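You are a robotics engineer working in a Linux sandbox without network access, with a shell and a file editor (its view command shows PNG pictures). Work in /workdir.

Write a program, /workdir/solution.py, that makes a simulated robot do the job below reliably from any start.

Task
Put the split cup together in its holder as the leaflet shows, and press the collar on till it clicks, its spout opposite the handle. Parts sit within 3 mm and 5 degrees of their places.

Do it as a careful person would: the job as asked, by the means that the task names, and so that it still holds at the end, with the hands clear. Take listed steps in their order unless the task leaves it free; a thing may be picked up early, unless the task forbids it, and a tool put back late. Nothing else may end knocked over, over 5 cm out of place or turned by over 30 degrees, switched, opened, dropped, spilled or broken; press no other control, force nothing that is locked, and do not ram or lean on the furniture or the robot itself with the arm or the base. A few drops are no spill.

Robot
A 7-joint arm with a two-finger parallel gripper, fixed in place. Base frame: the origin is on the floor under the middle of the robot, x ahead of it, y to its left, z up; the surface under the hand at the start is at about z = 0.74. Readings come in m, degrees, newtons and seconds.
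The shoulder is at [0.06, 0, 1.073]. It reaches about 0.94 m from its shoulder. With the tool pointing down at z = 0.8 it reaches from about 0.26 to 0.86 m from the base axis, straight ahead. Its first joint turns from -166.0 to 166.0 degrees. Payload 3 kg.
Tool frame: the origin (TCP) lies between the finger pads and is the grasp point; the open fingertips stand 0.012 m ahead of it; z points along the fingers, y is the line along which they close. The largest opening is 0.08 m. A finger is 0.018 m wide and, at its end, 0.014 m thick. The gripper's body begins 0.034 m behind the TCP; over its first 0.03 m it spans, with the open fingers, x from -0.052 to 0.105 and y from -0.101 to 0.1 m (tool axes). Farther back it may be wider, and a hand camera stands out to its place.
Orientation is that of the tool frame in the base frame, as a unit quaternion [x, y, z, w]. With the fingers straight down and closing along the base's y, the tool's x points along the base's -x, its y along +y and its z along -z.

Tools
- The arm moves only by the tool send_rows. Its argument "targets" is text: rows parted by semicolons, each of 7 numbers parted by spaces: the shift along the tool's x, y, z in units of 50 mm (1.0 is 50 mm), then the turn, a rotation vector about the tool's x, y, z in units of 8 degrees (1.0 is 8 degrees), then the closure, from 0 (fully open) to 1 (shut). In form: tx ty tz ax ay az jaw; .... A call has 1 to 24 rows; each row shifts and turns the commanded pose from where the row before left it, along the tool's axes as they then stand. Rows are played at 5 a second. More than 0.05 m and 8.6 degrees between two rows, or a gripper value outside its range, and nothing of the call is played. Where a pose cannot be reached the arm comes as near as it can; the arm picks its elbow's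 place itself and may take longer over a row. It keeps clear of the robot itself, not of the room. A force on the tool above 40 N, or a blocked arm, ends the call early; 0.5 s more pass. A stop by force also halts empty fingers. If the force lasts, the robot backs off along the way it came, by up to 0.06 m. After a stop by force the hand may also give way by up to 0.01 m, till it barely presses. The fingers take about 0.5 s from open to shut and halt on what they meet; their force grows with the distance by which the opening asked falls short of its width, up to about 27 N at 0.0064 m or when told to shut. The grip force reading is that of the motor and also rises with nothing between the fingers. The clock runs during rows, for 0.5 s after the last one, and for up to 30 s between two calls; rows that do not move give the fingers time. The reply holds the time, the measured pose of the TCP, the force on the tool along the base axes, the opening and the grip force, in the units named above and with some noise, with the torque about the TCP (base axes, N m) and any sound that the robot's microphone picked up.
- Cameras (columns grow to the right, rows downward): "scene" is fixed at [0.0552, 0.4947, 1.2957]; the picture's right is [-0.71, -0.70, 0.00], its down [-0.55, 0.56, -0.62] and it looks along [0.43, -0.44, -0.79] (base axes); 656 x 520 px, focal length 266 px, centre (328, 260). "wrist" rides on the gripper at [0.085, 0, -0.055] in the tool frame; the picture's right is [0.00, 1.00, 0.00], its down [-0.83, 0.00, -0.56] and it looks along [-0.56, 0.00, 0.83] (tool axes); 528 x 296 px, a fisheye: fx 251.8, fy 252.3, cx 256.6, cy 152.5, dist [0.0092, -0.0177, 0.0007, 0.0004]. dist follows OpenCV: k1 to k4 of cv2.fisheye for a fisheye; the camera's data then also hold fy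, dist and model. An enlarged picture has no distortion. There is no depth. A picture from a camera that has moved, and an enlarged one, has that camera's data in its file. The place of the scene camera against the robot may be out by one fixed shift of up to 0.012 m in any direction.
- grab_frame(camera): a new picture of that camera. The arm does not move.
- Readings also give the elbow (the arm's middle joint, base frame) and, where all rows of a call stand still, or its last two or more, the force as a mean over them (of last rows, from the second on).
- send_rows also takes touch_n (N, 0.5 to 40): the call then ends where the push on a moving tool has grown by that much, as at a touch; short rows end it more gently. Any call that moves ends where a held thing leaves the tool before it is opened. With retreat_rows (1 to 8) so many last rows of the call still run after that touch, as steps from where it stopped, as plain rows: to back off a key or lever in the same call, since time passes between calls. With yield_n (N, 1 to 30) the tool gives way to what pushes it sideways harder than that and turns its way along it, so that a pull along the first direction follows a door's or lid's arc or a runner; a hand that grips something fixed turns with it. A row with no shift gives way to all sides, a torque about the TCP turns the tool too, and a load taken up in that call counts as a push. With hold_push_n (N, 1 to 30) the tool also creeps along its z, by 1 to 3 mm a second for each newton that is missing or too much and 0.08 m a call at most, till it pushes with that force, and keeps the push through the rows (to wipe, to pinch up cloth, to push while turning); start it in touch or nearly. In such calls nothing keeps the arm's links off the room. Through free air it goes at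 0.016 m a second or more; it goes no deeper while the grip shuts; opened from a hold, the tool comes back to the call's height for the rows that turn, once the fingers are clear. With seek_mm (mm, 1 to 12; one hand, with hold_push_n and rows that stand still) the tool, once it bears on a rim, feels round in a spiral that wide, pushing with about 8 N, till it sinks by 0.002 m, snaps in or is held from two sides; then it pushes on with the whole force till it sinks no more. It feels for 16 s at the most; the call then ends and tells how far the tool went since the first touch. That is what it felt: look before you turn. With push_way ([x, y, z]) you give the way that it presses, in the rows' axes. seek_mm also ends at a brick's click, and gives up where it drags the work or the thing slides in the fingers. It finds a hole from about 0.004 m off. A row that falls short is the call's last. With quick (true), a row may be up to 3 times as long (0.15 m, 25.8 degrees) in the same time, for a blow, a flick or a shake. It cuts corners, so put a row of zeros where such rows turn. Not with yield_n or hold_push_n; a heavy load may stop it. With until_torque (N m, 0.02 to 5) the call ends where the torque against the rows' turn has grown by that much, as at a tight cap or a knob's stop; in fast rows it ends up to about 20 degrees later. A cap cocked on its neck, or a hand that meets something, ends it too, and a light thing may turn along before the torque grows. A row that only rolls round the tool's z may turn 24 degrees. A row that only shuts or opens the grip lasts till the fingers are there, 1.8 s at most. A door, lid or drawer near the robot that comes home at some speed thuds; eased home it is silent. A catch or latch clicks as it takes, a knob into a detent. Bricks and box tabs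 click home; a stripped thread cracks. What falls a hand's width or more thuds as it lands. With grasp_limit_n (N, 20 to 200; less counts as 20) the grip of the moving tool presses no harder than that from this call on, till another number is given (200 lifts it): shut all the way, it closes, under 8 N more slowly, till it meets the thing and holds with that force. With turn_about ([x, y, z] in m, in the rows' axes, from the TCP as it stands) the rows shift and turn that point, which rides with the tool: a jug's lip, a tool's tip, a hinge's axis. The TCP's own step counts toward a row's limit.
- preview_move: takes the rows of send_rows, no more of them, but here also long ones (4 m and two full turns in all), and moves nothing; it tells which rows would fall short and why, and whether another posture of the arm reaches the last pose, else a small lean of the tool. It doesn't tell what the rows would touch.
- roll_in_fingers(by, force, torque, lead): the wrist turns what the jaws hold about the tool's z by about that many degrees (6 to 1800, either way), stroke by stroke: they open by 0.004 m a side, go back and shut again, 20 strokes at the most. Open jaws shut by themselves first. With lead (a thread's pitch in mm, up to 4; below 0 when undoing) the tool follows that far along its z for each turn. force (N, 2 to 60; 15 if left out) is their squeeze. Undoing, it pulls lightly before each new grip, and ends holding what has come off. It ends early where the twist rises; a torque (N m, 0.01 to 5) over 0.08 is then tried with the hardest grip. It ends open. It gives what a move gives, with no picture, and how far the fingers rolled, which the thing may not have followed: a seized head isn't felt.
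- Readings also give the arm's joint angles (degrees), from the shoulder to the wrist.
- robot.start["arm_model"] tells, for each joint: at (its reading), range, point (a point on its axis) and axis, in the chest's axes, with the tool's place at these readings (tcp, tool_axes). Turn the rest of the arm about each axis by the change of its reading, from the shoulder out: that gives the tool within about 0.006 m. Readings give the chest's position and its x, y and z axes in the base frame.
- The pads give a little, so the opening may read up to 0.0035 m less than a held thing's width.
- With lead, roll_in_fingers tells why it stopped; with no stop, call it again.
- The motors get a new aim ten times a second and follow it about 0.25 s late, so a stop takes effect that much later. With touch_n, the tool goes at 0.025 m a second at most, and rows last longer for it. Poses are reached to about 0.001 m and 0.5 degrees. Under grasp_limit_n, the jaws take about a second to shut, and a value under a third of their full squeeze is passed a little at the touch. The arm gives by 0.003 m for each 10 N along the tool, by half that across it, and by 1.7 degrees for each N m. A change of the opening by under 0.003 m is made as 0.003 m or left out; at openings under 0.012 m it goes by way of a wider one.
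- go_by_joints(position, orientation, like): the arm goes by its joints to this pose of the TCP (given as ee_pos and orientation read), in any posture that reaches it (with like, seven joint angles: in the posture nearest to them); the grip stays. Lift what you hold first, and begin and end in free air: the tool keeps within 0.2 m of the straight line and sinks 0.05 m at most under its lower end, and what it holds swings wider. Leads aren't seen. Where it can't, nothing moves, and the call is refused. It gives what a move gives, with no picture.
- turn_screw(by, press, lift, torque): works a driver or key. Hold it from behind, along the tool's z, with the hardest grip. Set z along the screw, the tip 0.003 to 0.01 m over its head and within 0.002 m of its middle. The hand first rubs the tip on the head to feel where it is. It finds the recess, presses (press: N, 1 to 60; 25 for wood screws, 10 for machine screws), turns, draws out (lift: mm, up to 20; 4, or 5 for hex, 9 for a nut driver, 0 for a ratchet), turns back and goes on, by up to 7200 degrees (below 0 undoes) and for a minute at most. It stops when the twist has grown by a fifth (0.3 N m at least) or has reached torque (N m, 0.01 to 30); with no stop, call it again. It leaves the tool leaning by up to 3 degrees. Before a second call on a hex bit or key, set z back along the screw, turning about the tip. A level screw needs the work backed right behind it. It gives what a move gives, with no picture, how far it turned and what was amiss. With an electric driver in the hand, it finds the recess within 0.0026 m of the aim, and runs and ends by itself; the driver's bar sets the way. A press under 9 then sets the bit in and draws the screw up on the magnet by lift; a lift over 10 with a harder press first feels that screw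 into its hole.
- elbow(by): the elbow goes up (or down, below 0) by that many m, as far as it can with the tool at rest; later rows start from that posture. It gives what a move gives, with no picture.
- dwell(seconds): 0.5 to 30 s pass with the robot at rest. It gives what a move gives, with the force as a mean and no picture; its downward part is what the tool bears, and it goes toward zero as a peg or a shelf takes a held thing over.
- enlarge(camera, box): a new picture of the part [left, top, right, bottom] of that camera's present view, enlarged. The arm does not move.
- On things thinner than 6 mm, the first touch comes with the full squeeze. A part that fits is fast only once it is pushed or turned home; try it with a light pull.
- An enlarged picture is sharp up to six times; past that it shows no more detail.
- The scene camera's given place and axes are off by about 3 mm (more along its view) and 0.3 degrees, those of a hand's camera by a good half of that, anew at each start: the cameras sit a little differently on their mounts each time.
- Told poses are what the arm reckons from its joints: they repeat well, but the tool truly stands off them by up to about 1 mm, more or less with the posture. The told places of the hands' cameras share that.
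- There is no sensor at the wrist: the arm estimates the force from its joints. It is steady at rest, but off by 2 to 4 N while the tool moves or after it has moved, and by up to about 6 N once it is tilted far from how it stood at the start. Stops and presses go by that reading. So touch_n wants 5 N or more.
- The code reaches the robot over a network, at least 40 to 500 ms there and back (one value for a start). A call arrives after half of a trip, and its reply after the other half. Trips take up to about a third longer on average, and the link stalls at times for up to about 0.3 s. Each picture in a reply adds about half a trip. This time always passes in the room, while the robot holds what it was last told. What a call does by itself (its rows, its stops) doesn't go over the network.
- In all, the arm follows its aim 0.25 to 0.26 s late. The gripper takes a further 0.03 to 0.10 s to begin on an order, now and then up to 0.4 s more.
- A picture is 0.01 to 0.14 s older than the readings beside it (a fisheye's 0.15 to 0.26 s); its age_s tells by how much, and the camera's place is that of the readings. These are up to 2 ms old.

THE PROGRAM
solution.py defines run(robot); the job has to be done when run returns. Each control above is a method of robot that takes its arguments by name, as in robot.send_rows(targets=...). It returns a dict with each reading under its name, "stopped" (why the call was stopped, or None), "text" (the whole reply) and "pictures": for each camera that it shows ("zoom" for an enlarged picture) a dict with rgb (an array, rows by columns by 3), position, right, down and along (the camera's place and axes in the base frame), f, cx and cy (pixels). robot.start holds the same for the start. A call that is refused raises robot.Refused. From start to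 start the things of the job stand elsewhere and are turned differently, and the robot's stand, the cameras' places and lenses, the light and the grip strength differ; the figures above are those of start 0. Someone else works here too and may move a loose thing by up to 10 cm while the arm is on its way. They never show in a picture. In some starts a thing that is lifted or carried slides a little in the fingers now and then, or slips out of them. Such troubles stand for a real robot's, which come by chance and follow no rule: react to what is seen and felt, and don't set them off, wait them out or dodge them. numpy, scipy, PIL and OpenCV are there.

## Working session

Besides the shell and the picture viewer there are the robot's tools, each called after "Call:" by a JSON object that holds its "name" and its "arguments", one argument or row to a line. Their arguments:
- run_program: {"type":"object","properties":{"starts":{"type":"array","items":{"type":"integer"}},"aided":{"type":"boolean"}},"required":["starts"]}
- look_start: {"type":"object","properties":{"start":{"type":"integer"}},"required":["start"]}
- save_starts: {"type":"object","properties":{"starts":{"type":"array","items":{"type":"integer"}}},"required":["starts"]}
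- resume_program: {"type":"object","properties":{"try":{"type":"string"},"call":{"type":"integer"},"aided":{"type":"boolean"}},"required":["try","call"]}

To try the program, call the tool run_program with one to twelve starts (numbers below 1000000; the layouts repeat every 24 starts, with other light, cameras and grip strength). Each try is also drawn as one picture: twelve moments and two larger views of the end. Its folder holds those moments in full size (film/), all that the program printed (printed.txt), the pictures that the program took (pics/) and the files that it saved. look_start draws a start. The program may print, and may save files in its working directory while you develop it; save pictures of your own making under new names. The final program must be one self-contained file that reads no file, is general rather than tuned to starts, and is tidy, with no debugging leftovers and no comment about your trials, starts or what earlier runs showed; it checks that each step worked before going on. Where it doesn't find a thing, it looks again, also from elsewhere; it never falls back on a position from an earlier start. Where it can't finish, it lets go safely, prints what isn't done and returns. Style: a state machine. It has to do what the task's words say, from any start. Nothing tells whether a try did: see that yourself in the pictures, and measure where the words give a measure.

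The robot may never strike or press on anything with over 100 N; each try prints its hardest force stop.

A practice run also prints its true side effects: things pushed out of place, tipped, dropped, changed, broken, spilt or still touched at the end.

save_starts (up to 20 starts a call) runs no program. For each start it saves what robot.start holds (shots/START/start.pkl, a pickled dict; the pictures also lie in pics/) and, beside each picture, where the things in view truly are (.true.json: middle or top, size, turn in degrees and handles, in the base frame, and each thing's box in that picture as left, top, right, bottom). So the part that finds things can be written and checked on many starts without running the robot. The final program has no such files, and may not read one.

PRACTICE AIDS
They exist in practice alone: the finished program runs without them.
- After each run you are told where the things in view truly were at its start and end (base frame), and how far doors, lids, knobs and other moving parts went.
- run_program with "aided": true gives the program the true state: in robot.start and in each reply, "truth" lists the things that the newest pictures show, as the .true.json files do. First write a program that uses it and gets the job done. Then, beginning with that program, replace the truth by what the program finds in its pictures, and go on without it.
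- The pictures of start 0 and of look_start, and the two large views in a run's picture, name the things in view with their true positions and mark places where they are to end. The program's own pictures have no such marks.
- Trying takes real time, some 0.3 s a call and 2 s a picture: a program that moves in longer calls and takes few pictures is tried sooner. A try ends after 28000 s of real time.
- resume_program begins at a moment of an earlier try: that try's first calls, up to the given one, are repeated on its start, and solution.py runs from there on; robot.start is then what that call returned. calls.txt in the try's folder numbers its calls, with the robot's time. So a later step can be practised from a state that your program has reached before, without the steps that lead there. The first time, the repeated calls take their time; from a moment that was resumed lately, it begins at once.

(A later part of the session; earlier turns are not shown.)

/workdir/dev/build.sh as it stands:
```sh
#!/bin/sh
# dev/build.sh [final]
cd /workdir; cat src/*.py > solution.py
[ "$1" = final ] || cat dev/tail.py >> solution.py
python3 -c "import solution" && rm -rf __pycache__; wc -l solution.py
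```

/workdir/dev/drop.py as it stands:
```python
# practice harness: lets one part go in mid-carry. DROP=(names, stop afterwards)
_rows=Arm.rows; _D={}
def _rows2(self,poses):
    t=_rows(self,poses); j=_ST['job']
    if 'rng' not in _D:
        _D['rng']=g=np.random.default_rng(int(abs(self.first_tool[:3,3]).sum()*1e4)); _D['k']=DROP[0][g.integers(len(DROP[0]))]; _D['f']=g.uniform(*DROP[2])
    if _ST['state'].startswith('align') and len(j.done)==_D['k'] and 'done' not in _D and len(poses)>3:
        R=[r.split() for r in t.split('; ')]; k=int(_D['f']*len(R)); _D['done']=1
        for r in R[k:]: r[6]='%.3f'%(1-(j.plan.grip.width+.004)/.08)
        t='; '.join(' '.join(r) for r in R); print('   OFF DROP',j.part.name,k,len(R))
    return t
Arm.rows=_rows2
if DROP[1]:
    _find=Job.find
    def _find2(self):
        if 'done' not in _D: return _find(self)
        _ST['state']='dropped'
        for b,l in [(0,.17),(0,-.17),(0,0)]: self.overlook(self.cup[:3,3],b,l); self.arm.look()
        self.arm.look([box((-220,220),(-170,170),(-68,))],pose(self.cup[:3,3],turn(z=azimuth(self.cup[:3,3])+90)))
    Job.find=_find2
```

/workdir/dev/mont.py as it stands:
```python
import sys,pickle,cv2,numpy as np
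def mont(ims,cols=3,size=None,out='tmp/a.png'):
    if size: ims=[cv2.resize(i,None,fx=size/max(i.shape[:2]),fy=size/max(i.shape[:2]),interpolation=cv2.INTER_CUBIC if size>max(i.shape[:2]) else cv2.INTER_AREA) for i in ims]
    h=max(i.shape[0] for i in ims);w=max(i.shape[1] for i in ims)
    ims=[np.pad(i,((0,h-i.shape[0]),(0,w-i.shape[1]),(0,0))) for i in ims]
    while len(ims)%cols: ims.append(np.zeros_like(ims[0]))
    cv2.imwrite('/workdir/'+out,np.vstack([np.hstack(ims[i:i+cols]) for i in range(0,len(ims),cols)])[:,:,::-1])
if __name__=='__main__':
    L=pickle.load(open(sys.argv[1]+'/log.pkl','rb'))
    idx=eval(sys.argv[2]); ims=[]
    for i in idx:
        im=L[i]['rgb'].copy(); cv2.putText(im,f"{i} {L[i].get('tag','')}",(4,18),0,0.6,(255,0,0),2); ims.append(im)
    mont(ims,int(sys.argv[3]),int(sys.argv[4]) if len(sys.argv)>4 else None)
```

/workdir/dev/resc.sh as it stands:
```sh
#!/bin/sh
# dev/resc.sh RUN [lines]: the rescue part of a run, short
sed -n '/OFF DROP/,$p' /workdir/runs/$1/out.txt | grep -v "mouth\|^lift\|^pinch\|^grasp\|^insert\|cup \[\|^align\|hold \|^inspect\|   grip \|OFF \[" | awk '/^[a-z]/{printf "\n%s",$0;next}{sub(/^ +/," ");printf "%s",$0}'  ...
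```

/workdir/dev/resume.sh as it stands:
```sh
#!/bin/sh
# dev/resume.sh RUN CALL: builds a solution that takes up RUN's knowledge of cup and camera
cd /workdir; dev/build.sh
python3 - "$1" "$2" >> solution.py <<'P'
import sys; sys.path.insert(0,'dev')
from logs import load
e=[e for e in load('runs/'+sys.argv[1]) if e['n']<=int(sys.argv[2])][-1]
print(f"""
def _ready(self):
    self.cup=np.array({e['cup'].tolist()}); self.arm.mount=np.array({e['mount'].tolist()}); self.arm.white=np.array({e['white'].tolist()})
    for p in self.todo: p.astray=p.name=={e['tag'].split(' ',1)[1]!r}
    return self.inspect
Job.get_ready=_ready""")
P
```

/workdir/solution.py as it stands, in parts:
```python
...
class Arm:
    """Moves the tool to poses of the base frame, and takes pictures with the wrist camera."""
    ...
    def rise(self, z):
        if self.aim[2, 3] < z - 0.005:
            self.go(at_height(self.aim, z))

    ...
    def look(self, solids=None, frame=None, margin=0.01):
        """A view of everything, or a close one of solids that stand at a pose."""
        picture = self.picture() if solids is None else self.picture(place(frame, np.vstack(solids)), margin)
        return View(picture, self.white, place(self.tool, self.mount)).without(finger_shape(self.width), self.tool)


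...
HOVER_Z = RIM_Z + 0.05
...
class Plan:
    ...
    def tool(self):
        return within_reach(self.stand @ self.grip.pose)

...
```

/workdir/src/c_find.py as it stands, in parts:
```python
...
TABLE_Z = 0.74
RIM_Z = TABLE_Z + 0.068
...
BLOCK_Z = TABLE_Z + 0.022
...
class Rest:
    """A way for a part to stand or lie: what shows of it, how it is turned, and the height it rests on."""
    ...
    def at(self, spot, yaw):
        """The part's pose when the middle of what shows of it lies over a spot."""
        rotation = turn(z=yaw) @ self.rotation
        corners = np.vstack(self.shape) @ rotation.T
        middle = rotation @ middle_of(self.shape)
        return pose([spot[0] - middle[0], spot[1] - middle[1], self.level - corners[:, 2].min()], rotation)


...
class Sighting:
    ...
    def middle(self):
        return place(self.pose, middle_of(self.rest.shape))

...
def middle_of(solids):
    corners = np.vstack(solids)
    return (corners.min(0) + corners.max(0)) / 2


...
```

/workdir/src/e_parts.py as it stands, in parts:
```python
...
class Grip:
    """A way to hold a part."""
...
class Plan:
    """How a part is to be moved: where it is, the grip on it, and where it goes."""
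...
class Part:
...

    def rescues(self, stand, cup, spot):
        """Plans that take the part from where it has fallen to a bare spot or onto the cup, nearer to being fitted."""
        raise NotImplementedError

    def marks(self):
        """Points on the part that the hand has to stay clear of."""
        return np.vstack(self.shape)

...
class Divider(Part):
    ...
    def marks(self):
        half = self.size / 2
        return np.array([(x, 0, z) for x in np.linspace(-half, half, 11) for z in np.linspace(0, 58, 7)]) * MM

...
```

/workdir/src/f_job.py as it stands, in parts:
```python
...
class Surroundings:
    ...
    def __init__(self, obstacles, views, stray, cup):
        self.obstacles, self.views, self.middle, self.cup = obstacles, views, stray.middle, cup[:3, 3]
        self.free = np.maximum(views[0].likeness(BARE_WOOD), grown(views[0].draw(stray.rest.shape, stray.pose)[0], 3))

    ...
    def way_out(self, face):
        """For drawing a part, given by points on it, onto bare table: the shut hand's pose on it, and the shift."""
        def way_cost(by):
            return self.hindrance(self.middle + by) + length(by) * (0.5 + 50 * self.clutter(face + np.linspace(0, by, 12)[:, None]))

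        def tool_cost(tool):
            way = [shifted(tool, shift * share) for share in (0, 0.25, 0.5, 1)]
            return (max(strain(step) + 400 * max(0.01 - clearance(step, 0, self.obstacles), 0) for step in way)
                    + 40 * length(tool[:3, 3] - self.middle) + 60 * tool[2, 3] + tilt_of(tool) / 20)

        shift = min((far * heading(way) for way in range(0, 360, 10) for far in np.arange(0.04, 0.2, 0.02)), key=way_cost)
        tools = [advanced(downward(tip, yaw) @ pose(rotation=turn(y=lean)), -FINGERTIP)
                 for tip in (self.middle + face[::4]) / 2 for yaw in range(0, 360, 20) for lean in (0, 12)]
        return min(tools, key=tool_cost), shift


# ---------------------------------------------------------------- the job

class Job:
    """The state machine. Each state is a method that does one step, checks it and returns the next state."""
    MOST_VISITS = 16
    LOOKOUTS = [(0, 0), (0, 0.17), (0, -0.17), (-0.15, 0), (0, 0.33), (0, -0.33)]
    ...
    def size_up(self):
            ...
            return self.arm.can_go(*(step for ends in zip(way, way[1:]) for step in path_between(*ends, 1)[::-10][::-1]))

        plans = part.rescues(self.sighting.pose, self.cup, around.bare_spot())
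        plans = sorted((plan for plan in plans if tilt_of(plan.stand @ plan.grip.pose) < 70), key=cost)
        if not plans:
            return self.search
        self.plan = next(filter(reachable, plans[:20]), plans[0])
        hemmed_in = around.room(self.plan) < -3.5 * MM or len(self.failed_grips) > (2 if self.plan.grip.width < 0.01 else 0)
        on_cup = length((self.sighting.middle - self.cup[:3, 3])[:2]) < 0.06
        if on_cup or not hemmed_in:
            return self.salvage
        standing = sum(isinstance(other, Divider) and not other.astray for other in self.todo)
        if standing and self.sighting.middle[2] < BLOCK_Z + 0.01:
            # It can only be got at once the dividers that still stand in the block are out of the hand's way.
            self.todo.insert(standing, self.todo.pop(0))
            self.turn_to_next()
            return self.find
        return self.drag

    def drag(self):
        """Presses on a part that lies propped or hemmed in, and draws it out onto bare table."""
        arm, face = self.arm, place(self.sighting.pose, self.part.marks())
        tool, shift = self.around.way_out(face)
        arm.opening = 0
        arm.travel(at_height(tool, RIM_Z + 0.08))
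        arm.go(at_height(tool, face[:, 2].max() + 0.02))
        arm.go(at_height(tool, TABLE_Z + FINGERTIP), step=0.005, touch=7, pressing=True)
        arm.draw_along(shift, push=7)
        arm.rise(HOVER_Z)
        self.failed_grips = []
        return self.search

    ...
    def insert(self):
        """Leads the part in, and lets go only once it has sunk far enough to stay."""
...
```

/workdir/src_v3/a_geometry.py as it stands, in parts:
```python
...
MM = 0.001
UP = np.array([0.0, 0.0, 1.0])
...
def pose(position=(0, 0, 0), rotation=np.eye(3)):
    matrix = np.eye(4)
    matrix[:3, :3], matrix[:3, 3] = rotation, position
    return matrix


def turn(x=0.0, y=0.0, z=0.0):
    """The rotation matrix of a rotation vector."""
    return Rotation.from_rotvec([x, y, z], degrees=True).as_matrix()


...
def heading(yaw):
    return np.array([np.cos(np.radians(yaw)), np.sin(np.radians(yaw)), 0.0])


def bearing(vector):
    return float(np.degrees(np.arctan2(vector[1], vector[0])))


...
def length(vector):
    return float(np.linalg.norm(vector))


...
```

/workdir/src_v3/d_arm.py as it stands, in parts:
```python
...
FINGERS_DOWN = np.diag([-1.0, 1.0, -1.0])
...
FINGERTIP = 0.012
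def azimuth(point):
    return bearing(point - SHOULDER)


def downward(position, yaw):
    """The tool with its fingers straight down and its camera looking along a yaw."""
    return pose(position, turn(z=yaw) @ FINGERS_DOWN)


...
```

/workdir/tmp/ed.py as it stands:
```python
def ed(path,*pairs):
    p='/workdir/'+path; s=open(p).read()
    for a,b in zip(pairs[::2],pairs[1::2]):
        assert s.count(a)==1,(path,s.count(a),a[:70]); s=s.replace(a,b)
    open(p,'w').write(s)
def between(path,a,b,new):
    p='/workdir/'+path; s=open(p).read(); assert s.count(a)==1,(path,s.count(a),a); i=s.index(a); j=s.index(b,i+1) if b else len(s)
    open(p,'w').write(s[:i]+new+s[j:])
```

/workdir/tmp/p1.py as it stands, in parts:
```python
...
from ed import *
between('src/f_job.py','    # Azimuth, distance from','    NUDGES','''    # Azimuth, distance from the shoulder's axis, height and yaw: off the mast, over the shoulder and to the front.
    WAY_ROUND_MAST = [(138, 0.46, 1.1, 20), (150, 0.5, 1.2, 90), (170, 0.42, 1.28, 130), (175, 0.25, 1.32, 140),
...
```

```bash
cd /workdir; python3 - <<'E'
import sys; sys.path.insert(0,'tmp')
from ed import *
ed('src/f_job.py','''        return min(tools, key=tool_cost), shift
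''','''        return min(tools, key=tool_cost), shift

    def way_up(self, face):
        """The same for a plate that lies aslant inside the cup: it is pushed uphill till it juts out over the rim."""
        uphill = bearing((face - self.middle).T @ (face[:, 2] - self.middle[2]))
        tools = [downward(self.middle - 0.014 * heading(uphill), uphill + yaw) for yaw in (0, 180)]
        return min(tools, key=strain), 0.024 * heading(uphill)
''','''        on_cup = length((self.sighting.middle - self.cup[:3, 3])[:2]) < 0.06
        if on_cup or not hemmed_in:
            return self.salvage
''','''        if not hemmed_in or around.over_cup and self.sighting.middle[2] > RIM_Z - 0.015:
            return self.salvage
''','''        tool, shift = self.around.way_out(face)
''','''        tool, shift = self.around.way_up(face) if self.around.over_cup else self.around.way_out(face)
''','''        self.free = np.maximum(''','''        self.over_cup = length((self.middle - self.cup)[:2]) < 0.06
        self.free = np.maximum(''',
'''        if standing and self.sighting.middle[2] < BLOCK_Z + 0.01:''','''        if standing and not around.over_cup and self.sighting.middle[2] < BLOCK_Z + 0.01:''')
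E
sed -n 25,40p runs/048_start147/calls.txt; dev/resume.sh 048_start147 31
```

```text
25 41.5 s send_rows
26 41.7 s enlarge
27 47.4 s send_rows
28 48.8 s send_rows
29 49.0 s enlarge
30 53.1 s send_rows
31 53.3 s grab_frame
32 57.0 s send_rows
33 57.2 s enlarge
34 60.9 s send_rows
35 61.1 s enlarge
36 65.2 s send_rows
37 65.4 s enlarge
38 70.7 s preview_move
39 74.4 s send_rows
40 78.3 s send_rows
1609 solution.py
```

Call:
{"name": "resume_program", "arguments": {
  "try": "048_start147",
  "call": 31
}}

```text
start 147: the program ran to its end; ended at 723 s after 294 calls; force stops 0; side effects: none; picture: runs/051_start147/film.png
truly, at the start (base frame, m): short divider middle [0.44, 0.585, 0.775], turned -22.0 degrees; medium divider middle [0.403, 0.497, 0.775], turned -22.0 degrees; long divider middle [0.452, 0.615, 0.775], turned -22.0 degrees; medium divider middle [0.428, 0.556, 0.775], turned -22.0 degrees; short divider middle [0.416, 0.526, 0.775], turned -22.0 degrees; slide-in handle middle [0.516, 0.192, 0.756], turned -122.0 degrees; spout collar middle [0.707, 0.307, 0.752], turned -117.0 degrees; split cup body middle [0.563, 0.408, 0.777], turned -45.0 degrees; slotted block middle [0.428, 0.556, 0.751], turned -22.0 degrees; split cup leaflet middle [0.713, 0.598, 0.873], turned -41.0 degrees
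truly, at the end (base frame, m): short divider middle [0.44, 0.585, 0.775], turned -22.0 degrees; medium divider middle [0.403, 0.497, 0.775], turned -22.0 degrees; long divider middle [0.552, 0.406, 0.784], turned -160.0 degrees; medium divider middle [0.428, 0.556, 0.775], turned -22.0 degrees; short divider middle [0.416, 0.526, 0.775], turned -22.0 degrees; slide-in handle middle [0.516, 0.192, 0.756], turned -122.0 degrees; spout collar middle [0.707, 0.307, 0.752], turned -117.0 degrees; split cup body middle [0.563, 0.408, 0.777], turned -44.0 degrees; slotted block middle [0.428, 0.556, 0.751], turned -22.0 degrees; split cup leaflet middle [0.713, 0.598, 0.873], turned -41.0 degrees
Not done: long divider, medium divider, medium divider, short divider, short divider, handle, collar END t723 calls 294
```

```bash
cd /workdir; cut -c1-130 runs/051_start147/out.txt | sed 's/ Q \[.*//' | grep -v "mouth\|hold" | head -50
```

```text
inspect long divider #0 t0
   cup [559.9, 411.4] -44.75 mount [-0.1, -0.5, 1.3]
find long divider #2 t58
search long divider #2 t58
   sight t84 n47 [550.0, 414.0, 777.0] -142.0 0.52
find long divider #16 t86
search long divider #29 t109
   sight t90 n39 [556.0, 413.0, 782.0] 30.0 0.67
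size_up long divider #37 t124
   plan [47.0, 0.0, 6.0] w 0.003 tilt 57.0 goal [404.0, 395.0, 806.0]
drag long divider #38 t124
   touch [0.4, 0.4, -39.8] [0.7, 1.2, 0.1]
   OFF [-3.2, -0.6, 5.6, 0.0, -0.5, -0.1] [15.5, 35.2, 26.1, 106.9, -21.7, 42.9, -155.9]
search long divider #43 t145
   sight t90 n41 [552.0, 406.0, 783.0] 20.0 0.68
size_up long divider #53 t165
   plan [47.0, 0.0, 52.0] w 0.003 tilt 55.0 goal [394.0, 403.0, 778.0]
drag long divider #54 t165
   touch [0.6, -0.7, -40.0] [1.1, 2.0, 2.1]
   OFF [-4.4, 0.0, 5.9, -0.2, -0.4, -0.0] [-1.2, 41.6, 44.6, 107.4, -39.2, 47.4, -135.9]
search long divider #59 t184
   sight t86 n47 [548.0, 407.0, 781.0] -156.0 0.57
size_up long divider #68 t203
   plan [-48.0, 0.0, 29.0] w 0.003 tilt 44.0 goal [364.0, 358.0, 785.0]
drag long divider #69 t203
   touch [0.6, 0.2, -43.5] [-0.4, -0.9, 0.1]
   OFF [-4.4, 0.7, 6.2, -0.2, -0.6, -0.2] [-12.6, 52.8, 60.0, 106.0, -55.8, 56.7, -129.2]
search long divider #74 t222
   sight t89 n139 [552.0, 406.0, 783.0] -161.0 0.69
size_up long divider #84 t242
   plan [47.0, 0.0, 52.0] w 0.003 tilt 55.0 goal [394.0, 403.0, 778.0]
drag long divider #85 t242
   touch [0.0, -0.0, -41.0] [0.9, 1.0, 0.8]
   OFF [-3.7, -0.6, 5.0, -0.4, -0.6, -0.0] [-16.6, 60.7, 67.3, 104.4, -64.3, 63.5, -123.8]
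search long divider #90 t261
   sight t83 n49 [549.0, 399.0, 781.0] 9.0 0.52
find long divider #106 t296
search long divider #118 t315
   sight t90 n139 [552.0, 406.0, 783.0] -160.0 0.68
size_up long divider #126 t330
   plan [47.0, 0.0, 52.0] w 0.003 tilt 55.0 goal [394.0, 403.0, 778.0]
drag long divider #127 t330
   touch [0.2, -0.3, -40.6] [0.1, -1.1, 1.1]
   OFF [-4.1, -0.2, 5.1, -0.0, -0.6, 0.0] [-3.3, 43.2, 47.3, 107.0, -41.9, 48.8, -134.4]
search long divider #132 t349
   sight t85 n48 [547.0, 407.0, 780.0] -154.0 0.57
size_up long divider #141 t368
   plan [-48.0, 0.0, 46.0] w 0.003 tilt 42.0 goal [364.0, 358.0, 785.0]
drag long divider #142 t368
   touch [0.3, -0.5, -44.8] [0.2, 0.6, 0.5]
```

```bash
cd /workdir; dev/resume.sh 048_start147 31; cat >> solution.py <<'E'
_da=Arm.draw_along
def _da2(self,by,push):
    print('   from',_r(self.tool[:3,3]*1000,1),'by',_r(by*1000,1)); self.look()
    _da(self,by,push); print('   to',_r(self.tool[:3,3]*1000,1),_ST['rep']['contact_force'],_ST['rep']['text'][:300]); self.look(); self.robot.enlarge(camera='scene',box=[330,170,470,280])
    self.rise(HOVER_Z); self.look(); raise SystemError
Arm.draw_along=_da2
E
```

```text
1609 solution.py
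```

Call:
{"name": "resume_program", "arguments": {
  "try": "048_start147",
  "call": 31
}}

```text
start 147: the program ran to its end; ended at 146 s after 47 calls; force stops 0; side effects: none; picture: runs/052_start147/film.png
truly, at the start (base frame, m): short divider middle [0.44, 0.585, 0.775], turned -22.0 degrees; medium divider middle [0.403, 0.497, 0.775], turned -22.0 degrees; long divider middle [0.452, 0.615, 0.775], turned -22.0 degrees; medium divider middle [0.428, 0.556, 0.775], turned -22.0 degrees; short divider middle [0.416, 0.526, 0.775], turned -22.0 degrees; slide-in handle middle [0.516, 0.192, 0.756], turned -122.0 degrees; spout collar middle [0.707, 0.307, 0.752], turned -117.0 degrees; split cup body middle [0.563, 0.408, 0.777], turned -45.0 degrees; slotted block middle [0.428, 0.556, 0.751], turned -22.0 degrees; split cup leaflet middle [0.713, 0.598, 0.873], turned -41.0 degrees
truly, at the end (base frame, m): short divider middle [0.44, 0.585, 0.775], turned -22.0 degrees; medium divider middle [0.403, 0.497, 0.775], turned -22.0 degrees; long divider middle [0.552, 0.406, 0.784], turned -161.0 degrees; medium divider middle [0.428, 0.556, 0.775], turned -22.0 degrees; short divider middle [0.416, 0.526, 0.775], turned -22.0 degrees; slide-in handle middle [0.516, 0.192, 0.756], turned -122.0 degrees; spout collar middle [0.707, 0.307, 0.752], turned -117.0 degrees; split cup body middle [0.563, 0.408, 0.777], turned -44.0 degrees; slotted block middle [0.428, 0.556, 0.751], turned -22.0 degrees; split cup leaflet middle [0.713, 0.598, 0.873], turned -41.0 degrees; drip tray middle [0.288, 0.705, 0.747], turned -45.0 degrees; pouring strainer middle [0.164, 0.581, 0.757], turned -45.0 degrees
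                                     ^^^^^^^^^^^^^^^^^ SystemError
```

```bash
cd /workdir; grep -A4 "^drag" runs/052_start147/out.txt | cut -c1-420; python3 dev/logs.py 2 600 "runs/052_start147:drag#0,drag#1,drag#2,drag#3"
```

```text
drag long divider #38 t124
   touch [-0.4, -0.1, -40.3] [0.3, 0.4, 1.1]
   from [567.8, 419.6, 792.3] by [-20.9, -11.9, 0.0]
   to [552.0, 410.1, 796.8] [7.2, 2.8, 9.8] time: 142.8
ee_pos: [0.552, 0.4101, 0.7968]
```

View /workdir/tmp/a.png

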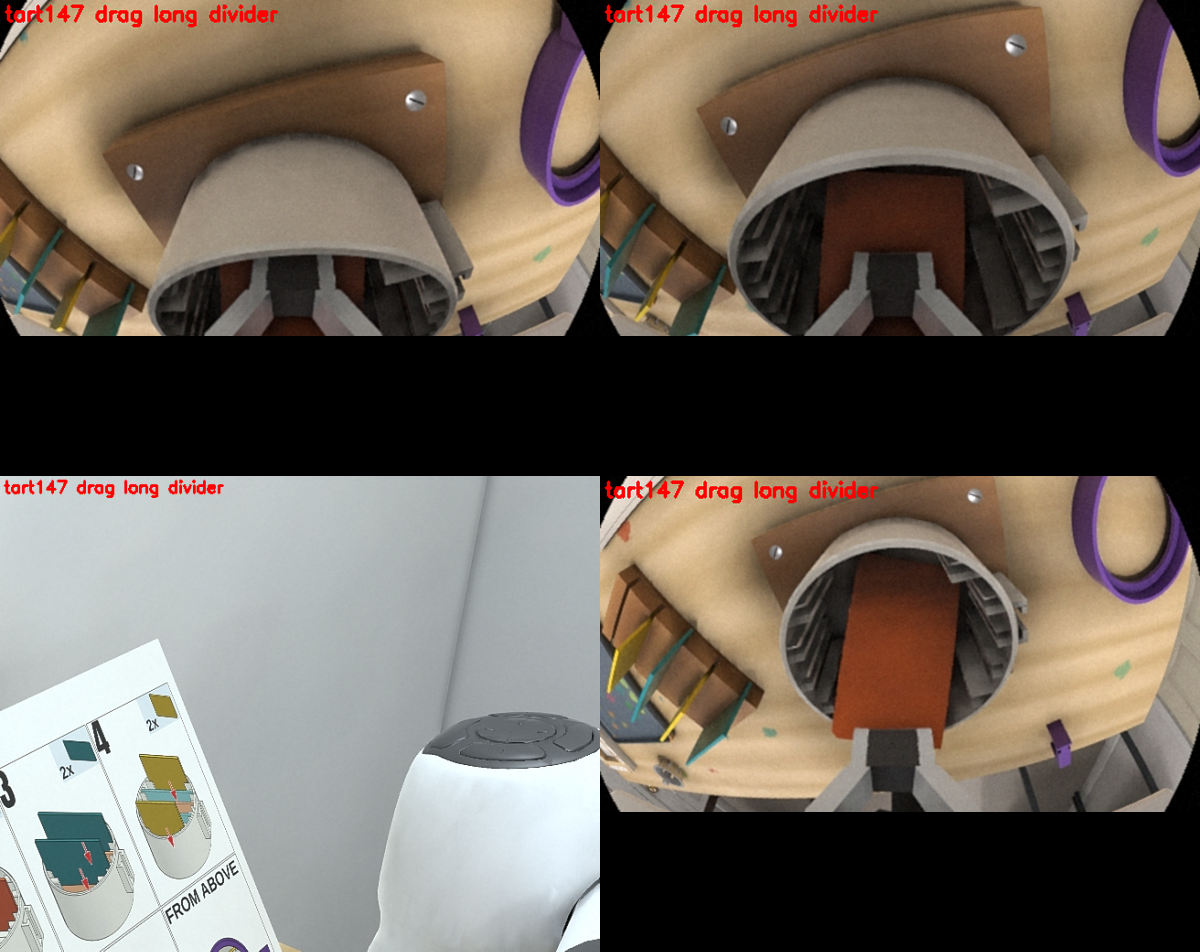

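```bash
cd /workdir; python3 - <<'E'
import sys; sys.path.insert(0,'tmp')
from ed import *
between('src/f_job.py','''
    def way_up(''','''

# ---------------------------------------------------------------- the job''','')
ed('src/f_job.py','''        if not hemmed_in or around.over_cup and self.sighting.middle[2] > RIM_Z - 0.015:
            return self.salvage
''','''        on_cup = length((self.sighting.middle - self.cup[:3, 3])[:2]) < 0.06
        if on_cup or not hemmed_in:
            return self.salvage
''','''self.around.way_up(face) if self.around.over_cup else ''','',
'''        self.over_cup = length((self.middle - self.cup)[:2]) < 0.06
''','','''and not around.over_cup ''','')
between('src/e_parts.py','''    def rescues(self, stand, cup, spot):
        """Taken by its edges''','''    def marks(self):
        half = self.size''','''    def edge_grips(self):
        """Grips across the plate's height: square to one face, or aslant at an end."""
        face = pose(middle_of(self.shape), turn(x=-90))
        spots = [(x, 0, 10.5) for x in (0, -20, 20)] + [(end * (self.size / 2 - 3), end * 40, 6) for end in (1, -1)]
        for (x, swing, back), yaw in itertools.product(spots, (0, 180)):
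            tool = face @ pose((x * MM, 0, 0), turn(y=swing)) @ downward(back * MM * UP, yaw)
            yield Grip(tool, 58 * MM, 70 * MM, abs(x) / 40 + abs(swing) / 20)

    def face_grips(self):
        """Grips on the plate's faces, all round its border."""
        half = self.size / 2
        borders = ((0, 29, half), (90, half, 29), (180, 29, half), (270, half, 29))
        for (side, reach, span), along, lean in itertools.product(borders, (-1, 0, 1), (-30, 0, 30)):
            tip = pose(np.array([along * (span - 12), 0, reach - 13]) * MM, turn(y=lean))
            tool = pose(middle_of(self.shape), turn(y=side)) @ tip @ downward(FINGERTIP * UP, 0)
            yield Grip(tool, 3 * MM, 13 * MM, 1 + abs(along) / 4)

    def rescues(self, stand, cup, spot):
        """Taken by its edges it goes flat onto the cup, jutting out; taken by its faces it is tipped onto the table."""
        for face in (spun(stand, yaw) for yaw in self.alike):
            for grip, side in itertools.product(self.edge_grips(), (45, -45)):
                flat = pose((17 * heading(side) + 1.5 * UP) * MM, turn(z=side + 90) @ turn(x=90))
                yield Plan(face, grip, cup @ flat)
            for grip in self.face_grips():
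                tipped = turn(x=25) @ FINGERS_DOWN @ grip.pose[:3, :3].T
                yield Plan(face, grip, Rest(self.shape, tipped, TABLE_Z).at(spot, azimuth(spot)))

''')
E
sed -n '/def way_out/,/the job/p' src/f_job.py | tail -8; dev/resume.sh 048_start147 31
```

```text
        shift = min((far * heading(way) for way in range(0, 360, 10) for far in np.arange(0.04, 0.2, 0.02)), key=way_cost)
        tools = [advanced(downward(tip, yaw) @ pose(rotation=turn(y=lean)), -FINGERTIP)
                 for tip in (self.middle + face[::4]) / 2 for yaw in range(0, 360, 20) for lean in (0, 12)]
        return min(tools, key=tool_cost), shift


# ---------------------------------------------------------------- the job
1615 solution.py
```

Call:
{"name": "resume_program", "arguments": {
  "try": "048_start147",
  "call": 31
}}

```text
start 147: the program ran to its end; ended at 447 s after 228 calls; force stops 0; side effects: none; picture: runs/053_start147/film.png
truly, at the start (base frame, m): short divider middle [0.44, 0.585, 0.775], turned -22.0 degrees; medium divider middle [0.403, 0.497, 0.775], turned -22.0 degrees; long divider middle [0.452, 0.615, 0.775], turned -22.0 degrees; medium divider middle [0.428, 0.556, 0.775], turned -22.0 degrees; short divider middle [0.416, 0.526, 0.775], turned -22.0 degrees; slide-in handle middle [0.516, 0.192, 0.756], turned -122.0 degrees; spout collar middle [0.707, 0.307, 0.752], turned -117.0 degrees; split cup body middle [0.563, 0.408, 0.777], turned -45.0 degrees; slotted block middle [0.428, 0.556, 0.751], turned -22.0 degrees; split cup leaflet middle [0.713, 0.598, 0.873], turned -41.0 degrees
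truly, at the end (base frame, m): short divider middle [0.584, 0.436, 0.779], turned 136.0 degrees; medium divider middle [0.572, 0.424, 0.779], turned 136.0 degrees; long divider middle [0.561, 0.412, 0.779], turned 136.0 degrees; medium divider middle [0.548, 0.399, 0.779], turned 136.0 degrees; short divider middle [0.537, 0.387, 0.779], turned 136.0 degrees; slide-in handle middle [0.616, 0.359, 0.782], turned -44.0 degrees; spout collar middle [0.558, 0.415, 0.812], turned -44.0 degrees; split cup body middle [0.564, 0.409, 0.777], turned -44.0 degrees; split cup leaflet middle [0.713, 0.598, 0.873], turned -41.0 degrees; slotted block middle [0.427, 0.555, 0.751], turned -22.0 degrees
Done: the dividers and the handle are in their seats, and the collar has clicked. END t447 calls 228
```

```bash
cd /workdir; cut -c1-130 runs/053_start147/out.txt | sed 's/ Q \[.*//' | grep -v "mouth\|hold" | head -44
```

```text
inspect long divider #0 t0
   cup [560.3, 411.2] -44.77 mount [-0.1, -0.5, 1.3]
find long divider #2 t58
search long divider #2 t58
   sight t90 n39 [556.0, 413.0, 782.0] 29.0 0.65
size_up long divider #10 t74
   plan [-50.0, 5.0, 29.0] w 0.058 tilt 1.0 goal [560.0, 394.0, 810.0]
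salvage long divider #11 t74
   touch [0.3, -0.1, -6.8] [0.6, -1.1, 1.7]
set_down long divider #17 t94
   touch [4.1, -0.3, -5.4] [0.0, -1.0, 0.9]
scoop long divider #24 t108
stand_up long divider #29 t121
pinch long divider #34 t132
lift long divider #36 t133
align long divider #39 t136
insert long divider #42 t139
inspect long divider #48 t150
   cup [559.5, 410.5] -44.77 mount [-0.1, -0.5, 1.3]
find medium divider #51 t152
   sight t1 n89 [403.0, 496.0, 783.0] 157.0 0.93
approach medium divider #53 t157
   sight t0 n90 [402.0, 497.0, 776.0] -22.0 0.87
   grip [0.0, 0.0, 40.0] 180.0 lean 0.0
grasp medium divider #55 t160
pinch medium divider #57 t167
lift medium divider #59 t169
align medium divider #62 t172
insert medium divider #65 t178
inspect medium divider #75 t194
   cup [559.4, 410.9] -44.53 mount [-0.1, -0.5, 1.3]
find medium divider #78 t197
   sight t0 n90 [427.0, 556.0, 783.0] 156.0 0.64
approach medium divider #80 t202
   sight t0 n90 [427.0, 556.0, 776.0] 158.0 0.87
   grip [0.0, 0.0, 40.0] 180.0 lean 0.0
grasp medium divider #82 t205
pinch medium divider #84 t212
lift medium divider #86 t213
align medium divider #89 t217
insert medium divider #92 t223
inspect medium divider #102 t239
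   cup [559.5, 411.1] -44.58 mount [-0.1, -0.5, 1.3]
find short divider #105 t242
```

```bash
cd /workdir; dev/build.sh && (echo "DROP=([0,0,1,2,3,4],False,(0.15,0.95))"; cat dev/drop.py) >> solution.py
```

```text
1615 solution.py
```

Call:
{"name": "run_program", "arguments": {
  "starts": [13,14,15,16,17,18,19,20,21,22]
}}

```text
start 13: the program ran to its end; ended at 361 s after 236 calls; force stops 0; side effects: none; picture: runs/054_start13/film.png
truly, at the start (base frame, m): short divider middle [0.046, 0.707, 0.775], turned -35.0 degrees; medium divider middle [-0.009, 0.629, 0.775], turned -35.0 degrees; long divider middle [0.064, 0.734, 0.775], turned -35.0 degrees; medium divider middle [0.027, 0.681, 0.775], turned -35.0 degrees; short divider middle [0.009, 0.655, 0.775], turned -35.0 degrees; slide-in handle middle [0.373, 0.599, 0.756], turned 9.0 degrees; spout collar middle [0.38, 0.712, 0.752], turned -2.0 degrees; slotted block middle [0.027, 0.681, 0.751], turned -35.0 degrees; pouring strainer middle [-0.195, 0.577, 0.757], turned 0.0 degrees
truly, at the end (base frame, m): short divider middle [0.205, 0.771, 0.779], turned 2.0 degrees; medium divider middle [0.205, 0.754, 0.779], turned 2.0 degrees; long divider middle [0.206, 0.738, 0.779], turned 2.0 degrees; medium divider middle [0.207, 0.721, 0.779], turned 2.0 degrees; short divider middle [0.206, 0.704, 0.779], turned -179.0 degrees; slide-in handle middle [0.282, 0.74, 0.782], turned 2.0 degrees; spout collar middle [0.201, 0.737, 0.812], turned 1.0 degrees; split cup body middle [0.209, 0.738, 0.777], turned 2.0 degrees; slotted block middle [0.028, 0.68, 0.751], turned -35.0 degrees; split cup leaflet middle [0.163, 0.996, 0.873], turned 5.0 degrees
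Done: the dividers and the handle are in their seats, and the collar has clicked. END t361 calls 236

start 14: the program ran to its end; ended at 408 s after 277 calls; force stops 0; side effects: none; picture: runs/054_start14/film.png
truly, at the start (base frame, m): short divider middle [0.413, 0.507, 0.775], turned -35.0 degrees; medium divider middle [0.359, 0.428, 0.775], turned -35.0 degrees; long divider middle [0.432, 0.533, 0.775], turned -35.0 degrees; medium divider middle [0.395, 0.481, 0.775], turned -35.0 degrees; short divider middle [0.377, 0.454, 0.775], turned -35.0 degrees; slide-in handle middle [0.341, 0.303, 0.756], turned -21.0 degrees; spout collar middle [0.614, 0.205, 0.752], turned 178.0 degrees; split cup body middle [0.528, 0.373, 0.777], turned -45.0 degrees; slotted block middle [0.395, 0.481, 0.751], turned -35.0 degrees
truly, at the end (base frame, m): short divider middle [0.413, 0.507, 0.775], turned -34.0 degrees; medium divider middle [0.527, 0.256, 0.751], turned 4.0 degrees; long divider middle [0.525, 0.376, 0.779], turned 139.0 degrees; medium divider middle [0.515, 0.363, 0.779], turned 140.0 degrees; short divider middle [0.377, 0.454, 0.775], turned -34.0 degrees; slide-in handle middle [0.341, 0.303, 0.756], turned -21.0 degrees; spout collar middle [0.644, 0.253, 0.752], turned 177.0 degrees; split cup body middle [0.528, 0.373, 0.777], turned -41.0 degrees; slotted block middle [0.395, 0.481, 0.751], turned -34.0 degrees; split cup leaflet middle [0.703, 0.573, 0.873], turned -50.0 degrees
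Not done: medium divider, short divider, short divider, handle, collar END t408 calls 277

start 15: the program ran to its end; ended at 882 s after 486 calls; force stops 0; side effects: none; picture: runs/054_start15/film.png
truly, at the start (base frame, m): short divider middle [0.532, 0.595, 0.775], turned -8.0 degrees; medium divider middle [0.52, 0.5, 0.775], turned -8.0 degrees; long divider middle [0.536, 0.627, 0.775], turned -8.0 degrees; medium divider middle [0.528, 0.564, 0.775], turned -8.0 degrees; short divider middle [0.524, 0.532, 0.775], turned -8.0 degrees; slide-in handle middle [0.705, 0.483, 0.756], turned 159.0 degrees; spout collar middle [0.682, 0.2, 0.752], turned -39.0 degrees; split cup body middle [0.634, 0.408, 0.777], turned -45.0 degrees
truly, at the end (base frame, m): short divider middle [0.656, 0.436, 0.779], turned 135.0 degrees; medium divider middle [0.643, 0.424, 0.779], turned 135.0 degrees; long divider middle [0.632, 0.412, 0.779], turned 135.0 degrees; medium divider middle [0.62, 0.399, 0.779], turned 135.0 degrees; short divider middle [0.607, 0.388, 0.779], turned 135.0 degrees; slide-in handle middle [0.686, 0.358, 0.782], turned -45.0 degrees; spout collar middle [0.629, 0.415, 0.812], turned -47.0 degrees; split cup body middle [0.634, 0.409, 0.777], turned -45.0 degrees; slotted block middle [0.528, 0.563, 0.751], turned -7.0 degrees; split cup leaflet middle [0.835, 0.577, 0.873], turned -44.0 degrees
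Done: the dividers and the handle are in their seats, and the collar has clicked. END t882 calls 486

start 16: the program ran to its end; ended at 441 s after 235 calls; force stops 0; side effects: none; picture: runs/054_start16/film.png
truly, at the start (base frame, m): short divider middle [0.797, 0.129, 0.775], turned -96.0 degrees; medium divider middle [0.702, 0.139, 0.775], turned -96.0 degrees; long divider middle [0.829, 0.125, 0.775], turned -96.0 degrees; medium divider middle [0.765, 0.132, 0.775], turned -96.0 degrees; short divider middle [0.733, 0.135, 0.775], turned -96.0 degrees; slide-in handle middle [0.603, 0.112, 0.756], turned 52.0 degrees; spout collar middle [0.883, -0.226, 0.752], turned 66.0 degrees; pouring strainer middle [0.627, 0.345, 0.757], turned -90.0 degrees
truly, at the end (base frame, m): short divider middle [0.822, -0.057, 0.779], turned 89.0 degrees; medium divider middle [0.805, -0.056, 0.779], turned -91.0 degrees; long divider middle [0.788, -0.056, 0.779], turned -91.0 degrees; medium divider middle [0.771, -0.056, 0.779], turned -91.0 degrees; short divider middle [0.754, -0.054, 0.779], turned -91.0 degrees; slide-in handle middle [0.787, -0.132, 0.782], turned -91.0 degrees; spout collar middle [0.788, -0.051, 0.812], turned -90.0 degrees; split cup body middle [0.787, -0.059, 0.777], turned -91.0 degrees; slotted block middle [0.767, 0.132, 0.751], turned -96.0 degrees; split cup leaflet middle [1.085, -0.062, 0.873], turned -93.0 degrees
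Done: the dividers and the handle are in their seats, and the collar has clicked. END t441 calls 235

start 17: the program ran to its end; ended at 417 s after 239 calls; force stops 0; side effects: none; picture: runs/054_start17/film.png
truly, at the start (base frame, m): short divider middle [0.375, 0.523, 0.775], turned -46.0 degrees; medium divider middle [0.306, 0.456, 0.775], turned -46.0 degrees; long divider middle [0.398, 0.545, 0.775], turned -46.0 degrees; medium divider middle [0.352, 0.501, 0.775], turned -46.0 degrees; short divider middle [0.329, 0.478, 0.775], turned -46.0 degrees; slide-in handle middle [0.539, 0.519, 0.756], turned 96.0 degrees; spout collar middle [0.606, 0.3, 0.752], turned -104.0 degrees; pouring strainer middle [0.093, 0.581, 0.757], turned -45.0 degrees; slotted block middle [0.352, 0.501, 0.751], turned -46.0 degrees
truly, at the end (base frame, m): short divider middle [0.513, 0.436, 0.779], turned -45.0 degrees; medium divider middle [0.502, 0.424, 0.779], turned -45.0 degrees; long divider middle [0.49, 0.411, 0.779], turned -45.0 degrees; medium divider middle [0.478, 0.4, 0.779], turned -45.0 degrees; short divider middle [0.466, 0.387, 0.779], turned -45.0 degrees; slide-in handle middle [0.545, 0.357, 0.782], turned -45.0 degrees; spout collar middle [0.487, 0.414, 0.812], turned -44.0 degrees; split cup body middle [0.493, 0.408, 0.777], turned -45.0 degrees; slotted block middle [0.352, 0.5, 0.751], turned -46.0 degrees; split cup leaflet middle [0.7, 0.62, 0.873], turned -37.0 degrees
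Done: the dividers and the handle are in their seats, and the collar has clicked. END t417 calls 239

start 18: the program ran to its end; ended at 491 s after 291 calls; force stops 0; side effects: none; picture: runs/054_start18/film.png
truly, at the start (base frame, m): short divider middle [0.428, 0.51, 0.775], turned -15.0 degrees; medium divider middle [0.404, 0.417, 0.775], turned -15.0 degrees; long divider middle [0.437, 0.541, 0.775], turned -15.0 degrees; medium divider middle [0.42, 0.479, 0.775], turned -15.0 degrees; short divider middle [0.412, 0.448, 0.775], turned -15.0 degrees; slide-in handle middle [0.501, 0.218, 0.756], turned 145.0 degrees; spout collar middle [0.728, 0.251, 0.752], turned -94.0 degrees; slotted block middle [0.42, 0.479, 0.751], turned -15.0 degrees; split cup body middle [0.598, 0.373, 0.777], turned -45.0 degrees; pouring strainer middle [0.199, 0.546, 0.757], turned -45.0 degrees
truly, at the end (base frame, m): short divider middle [0.621, 0.4, 0.779], turned 134.0 degrees; medium divider middle [0.608, 0.388, 0.779], turned 134.0 degrees; long divider middle [0.596, 0.376, 0.779], turned 134.0 degrees; medium divider middle [0.584, 0.364, 0.779], turned 134.0 degrees; short divider middle [0.571, 0.352, 0.779], turned -46.0 degrees; slide-in handle middle [0.649, 0.321, 0.782], turned -46.0 degrees; spout collar middle [0.593, 0.379, 0.812], turned -46.0 degrees; split cup body middle [0.599, 0.373, 0.777], turned -46.0 degrees; split cup leaflet middle [0.807, 0.531, 0.873], turned -39.0 degrees; slotted block middle [0.414, 0.49, 0.751], turned -20.0 degrees
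Done: the dividers and the handle are in their seats, and the collar has clicked. END t491 calls 291

start 19: the program ran to its end; ended at 439 s after 250 calls; force stops 0; side effects: none; picture: runs/054_start19/film.png
truly, at the start (base frame, m): short divider middle [0.435, 0.555, 0.775], turned -34.0 degrees; medium divider middle [0.382, 0.475, 0.775], turned -34.0 degrees; long divider middle [0.452, 0.582, 0.775], turned -34.0 degrees; medium divider middle [0.417, 0.529, 0.775], turned -34.0 degrees; short divider middle [0.399, 0.502, 0.775], turned -34.0 degrees; slide-in handle middle [0.528, 0.128, 0.756], turned -60.0 degrees; spout collar middle [0.672, 0.242, 0.752], turned 77.0 degrees; split cup body middle [0.528, 0.373, 0.777], turned -45.0 degrees
truly, at the end (base frame, m): short divider middle [0.549, 0.401, 0.779], turned 135.0 degrees; medium divider middle [0.537, 0.389, 0.779], turned 136.0 degrees; long divider middle [0.525, 0.377, 0.779], turned 136.0 degrees; medium divider middle [0.513, 0.365, 0.779], turned 135.0 degrees; short divider middle [0.501, 0.352, 0.779], turned 135.0 degrees; slide-in handle middle [0.58, 0.323, 0.782], turned -44.0 degrees; spout collar middle [0.522, 0.379, 0.812], turned -44.0 degrees; split cup body middle [0.528, 0.374, 0.777], turned -44.0 degrees; slotted block middle [0.418, 0.529, 0.751], turned -34.0 degrees; split cup leaflet middle [0.71, 0.588, 0.873], turned -38.0 degrees
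Done: the dividers and the handle are in their seats, and the collar has clicked. END t439 calls 250

start 20: the program ran to its end; ended at 697 s after 376 calls; force stops 1, the hardest at 40 N; side effects: split divider on the floor; picture: runs/054_start20/film.png
truly, at the start (base frame, m): short divider middle [-0.006, 0.709, 0.775], turned 6.0 degrees; medium divider middle [0.005, 0.613, 0.775], turned 6.0 degrees; long divider middle [-0.01, 0.741, 0.775], turned 6.0 degrees; medium divider middle [-0.003, 0.677, 0.775], turned 6.0 degrees; short divider middle [0.001, 0.645, 0.775], turned 6.0 degrees; slide-in handle middle [0.183, 0.516, 0.756], turned 23.0 degrees; spout collar middle [0.323, 0.69, 0.752], turned 166.0 degrees; split cup body middle [0.159, 0.687, 0.777], turned 0.0 degrees
truly, at the end (base frame, m): short divider middle [-0.006, 0.709, 0.775], turned 6.0 degrees; medium divider middle [0.005, 0.613, 0.775], turned 6.0 degrees; long divider middle [0.319, 0.028, 0.001], turned -119.0 degrees; medium divider middle [-0.003, 0.677, 0.775], turned 6.0 degrees; short divider middle [0.001, 0.645, 0.775], turned 6.0 degrees; slide-in handle middle [0.183, 0.516, 0.756], turned 23.0 degrees; spout collar middle [0.323, 0.69, 0.752], turned 166.0 degrees; split cup body middle [0.159, 0.687, 0.777], turned 1.0 degrees; slotted block middle [-0.003, 0.677, 0.751], turned 6.0 degrees
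Not done: long divider, medium divider, medium divider, short divider, short divider, handle, collar END t697 calls 374

start 21: the program ran to its end; ended at 777 s after 354 calls; force stops 0; side effects: none; picture: runs/054_start21/film.png
truly, at the start (base frame, m): short divider middle [0.403, 0.579, 0.775], turned -43.0 degrees; medium divider middle [0.337, 0.51, 0.775], turned -43.0 degrees; long divider middle [0.425, 0.603, 0.775], turned -43.0 degrees; medium divider middle [0.381, 0.556, 0.775], turned -43.0 degrees; short divider middle [0.359, 0.533, 0.775], turned -43.0 degrees; slide-in handle middle [0.375, 0.36, 0.756], turned -123.0 degrees; spout collar middle [0.66, 0.295, 0.752], turned -150.0 degrees; pouring strainer middle [0.093, 0.581, 0.757], turned -45.0 degrees
truly, at the end (base frame, m): short divider middle [0.515, 0.435, 0.779], turned -45.0 degrees; medium divider middle [0.502, 0.423, 0.779], turned -45.0 degrees; long divider middle [0.49, 0.412, 0.779], turned -45.0 degrees; medium divider middle [0.478, 0.399, 0.779], turned -45.0 degrees; short divider middle [0.465, 0.388, 0.779], turned 135.0 degrees; slide-in handle middle [0.544, 0.357, 0.782], turned -45.0 degrees; spout collar middle [0.487, 0.415, 0.812], turned -45.0 degrees; split cup body middle [0.493, 0.409, 0.777], turned -45.0 degrees; slotted block middle [0.379, 0.559, 0.751], turned -42.0 degrees; split cup leaflet middle [0.699, 0.621, 0.873], turned -58.0 degrees
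Done: the dividers and the handle are in their seats, and the collar has clicked. END t777 calls 354

start 22: the program ran to its end; ended at 462 s after 247 calls; force stops 0; side effects: none; picture: runs/054_start22/film.png
truly, at the start (base frame, m): short divider middle [0.382, 0.447, 0.775], turned -21.0 degrees; medium divider middle [0.349, 0.357, 0.775], turned -21.0 degrees; long divider middle [0.394, 0.477, 0.775], turned -21.0 degrees; medium divider middle [0.371, 0.417, 0.775], turned -21.0 degrees; short divider middle [0.36, 0.387, 0.775], turned -21.0 degrees; slide-in handle middle [0.468, 0.209, 0.756], turned -5.0 degrees; spout collar middle [0.633, 0.244, 0.752], turned 60.0 degrees; pouring strainer middle [0.129, 0.546, 0.757], turned -45.0 degrees; slotted block middle [0.371, 0.417, 0.751], turned -21.0 degrees
truly, at the end (base frame, m): short divider middle [0.55, 0.4, 0.779], turned 134.0 degrees; medium divider middle [0.538, 0.387, 0.779], turned 134.0 degrees; long divider middle [0.525, 0.376, 0.779], turned 134.0 degrees; medium divider middle [0.513, 0.365, 0.779], turned 134.0 degrees; short divider middle [0.501, 0.353, 0.779], turned 134.0 degrees; slide-in handle middle [0.579, 0.322, 0.782], turned -46.0 degrees; spout collar middle [0.522, 0.379, 0.812], turned -47.0 degrees; split cup body middle [0.528, 0.374, 0.777], turned -46.0 degrees; slotted block middle [0.371, 0.416, 0.751], turned -21.0 degrees; split cup leaflet middle [0.744, 0.549, 0.873], turned -31.0 degrees
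Done: the dividers and the handle are in their seats, and the collar has clicked. END t462 calls 247
```

```bash
cd /workdir; python3 dev/sum.py 054 | cut -d'|' -f1 | cut -c1-220; for k in 14 20; do echo "== $k"; dev/resc.sh 054_start$k 24 | sed 's/ Q \[[^]]*\]//; s/stopped in row//; s/(the readings.*measured one//' | cut -c1-170; done
```

```text
13 OK t361  med:faaglAI.faglAI. sho:faglAI.faglAR.f?ZVSCUlAI. 
14 FAIL Not done: medium divider, short divider, short divider, handle, collar t408  med:faglAR.faglAI.f?ZVS?ZVSCUlAIAIAIAIAIAIAIAIAIAIAIAIAIAIAIXB 
15 OK t882  sho:faglAI.faglAR.f?ZVS?ZVbf?ZD?ZVbf?ZD?ZVSCUlAI. han:fagbfagbfagbf?ZD?ZVS?ZVS?ZVS?aglAI. col:faglBf?aglAI.P. 
16 OK t441  sho:faglAR.f?ZVSCUlAI.faglAI. 
17 OK t417  lon:sG.faglAR.f?ZVSCUlAI. han:faglAI.H. 
18 OK t491  sho:faglAI.faglAR.f?ZD?ZVbf?ZD?ZVSCUlAI. 
19 OK t439  lon:sG.faglAR.f?ZVSCUlAI. col:faaglAI.P. 
20 FAIL Not done: long divider, medium divider, medium divider, short divider, short div t697  lon:sG.faglAR.f?faaf?f?f?f?f?ZVSCR.f?faf?f?f?f?f?f?X 
21 OK t777  lon:sG.faaglAI. sho:faglAI.faglAR.f?ZVbf?ZD?ZD?ZVbf?ZD?ZVbf?ZD?ZVSCUlAI. 
22 OK t462  med:faglAIR.faglAR.f?ZVSCUlAI. 
== 14
 OFF DROP medium 18 24
recover medium #53 t82
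find medium #55 t84 sight t1 n91 [393, 482, 783] 145 0.87
approach medium #57 t88 sight t0 n90 [395, 481, 775] 146 0.89
find medium #79 t121
search medium #79 t121 sight t90 n78 [525, 369, 795] -137 0.6
size_up medium #88 t141 plan [-43, 0, 6] w 0.003 tilt 33 goal [443, 191, 803]
salvage medium #89 t141
set_down medium #94 t156
search medium #100 t170 sight t89 n1 [479, 202, 740] -27 0.95
size_up medium #116 t203 plan [0, 10, 29] w 0.058 tilt 1 goal [525, 360, 810]
salvage medium #117 t203 touch [-1.2, 0.2, -5.9] [-0.2, -0.4, -1.8]
set_down medium #123 t221
scoop medium #130 t231
stand_up medium #135 t244 touch [0.4, 0.2, -2.3] [0.6, -0.3, -0.5]
give_up medium #270 t397
put_back medium #270 t397 HEARD thud [-0.3, -0.8, -3]Not done: medium divider, short divider, short divider, handle, collarEND t408 calls 277

== 20
 OFF DROP long 20 24
recover long #29 t52
search long #31 t53 sight t84 n83 [185, 686, 802] -7 0.42
find long #45 t84 sight t0 n90 [201, 738, 783] 130 0.46
approach long #49 t88 sight t1 n89 [129, 698, 777] 132 0.55
approach long #51 t92 sight t0 n90 [155, 677, 776] -105 -0
search long #66 t117 sight t84 n49 [151, 673, 782] 33 0.51
search long #92 t165 sight t84 n49 [150, 673, 781] 33 0.52
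find long #106 t194
search long #119 t217 sight t84 n132 [151, 674, 782] -146 0.52
search long #145 t265 sight t83 n131 [151, 673, 782] -147 0.51
search long #171 t313 sight t90 n41 [151, 680, 783] 42 0.69
size_up long #179 t329 plan [-50, 5, 29] w 0.058 tilt 1 goal [168, 675, 810]
salvage long #180 t329 touch [0.4, -0.2, -4.6] [0, -1.8, 0.8]
set_down long #186 t348 touch [5.5, -0.4, -6.8] [-0.5, -2.9, 2]
scoop long #193 t362 STOP  2: the force on the tool passed its limit at 40 N  [0.1919, 0.6532, 0.8334] [-1.7, 3.5, 12.7]
recover long #198 t374
find long #202 t380
search long #202 t380 REFUSED go_by_joints it found no way there; nothing moved sight t90 n90 [107, 533, 822] -113 0.27
find long #248 t494 REFUSED go_by_joints it found no way there; nothing moved sight t1 n89 [139, 643, 783] 98 0.6
approach long #250 t501 HEARD thud, thud, thud [0.6, -1.3, -1.3]
find long #252 t504
search long #266 t529
search long #286 t561
```

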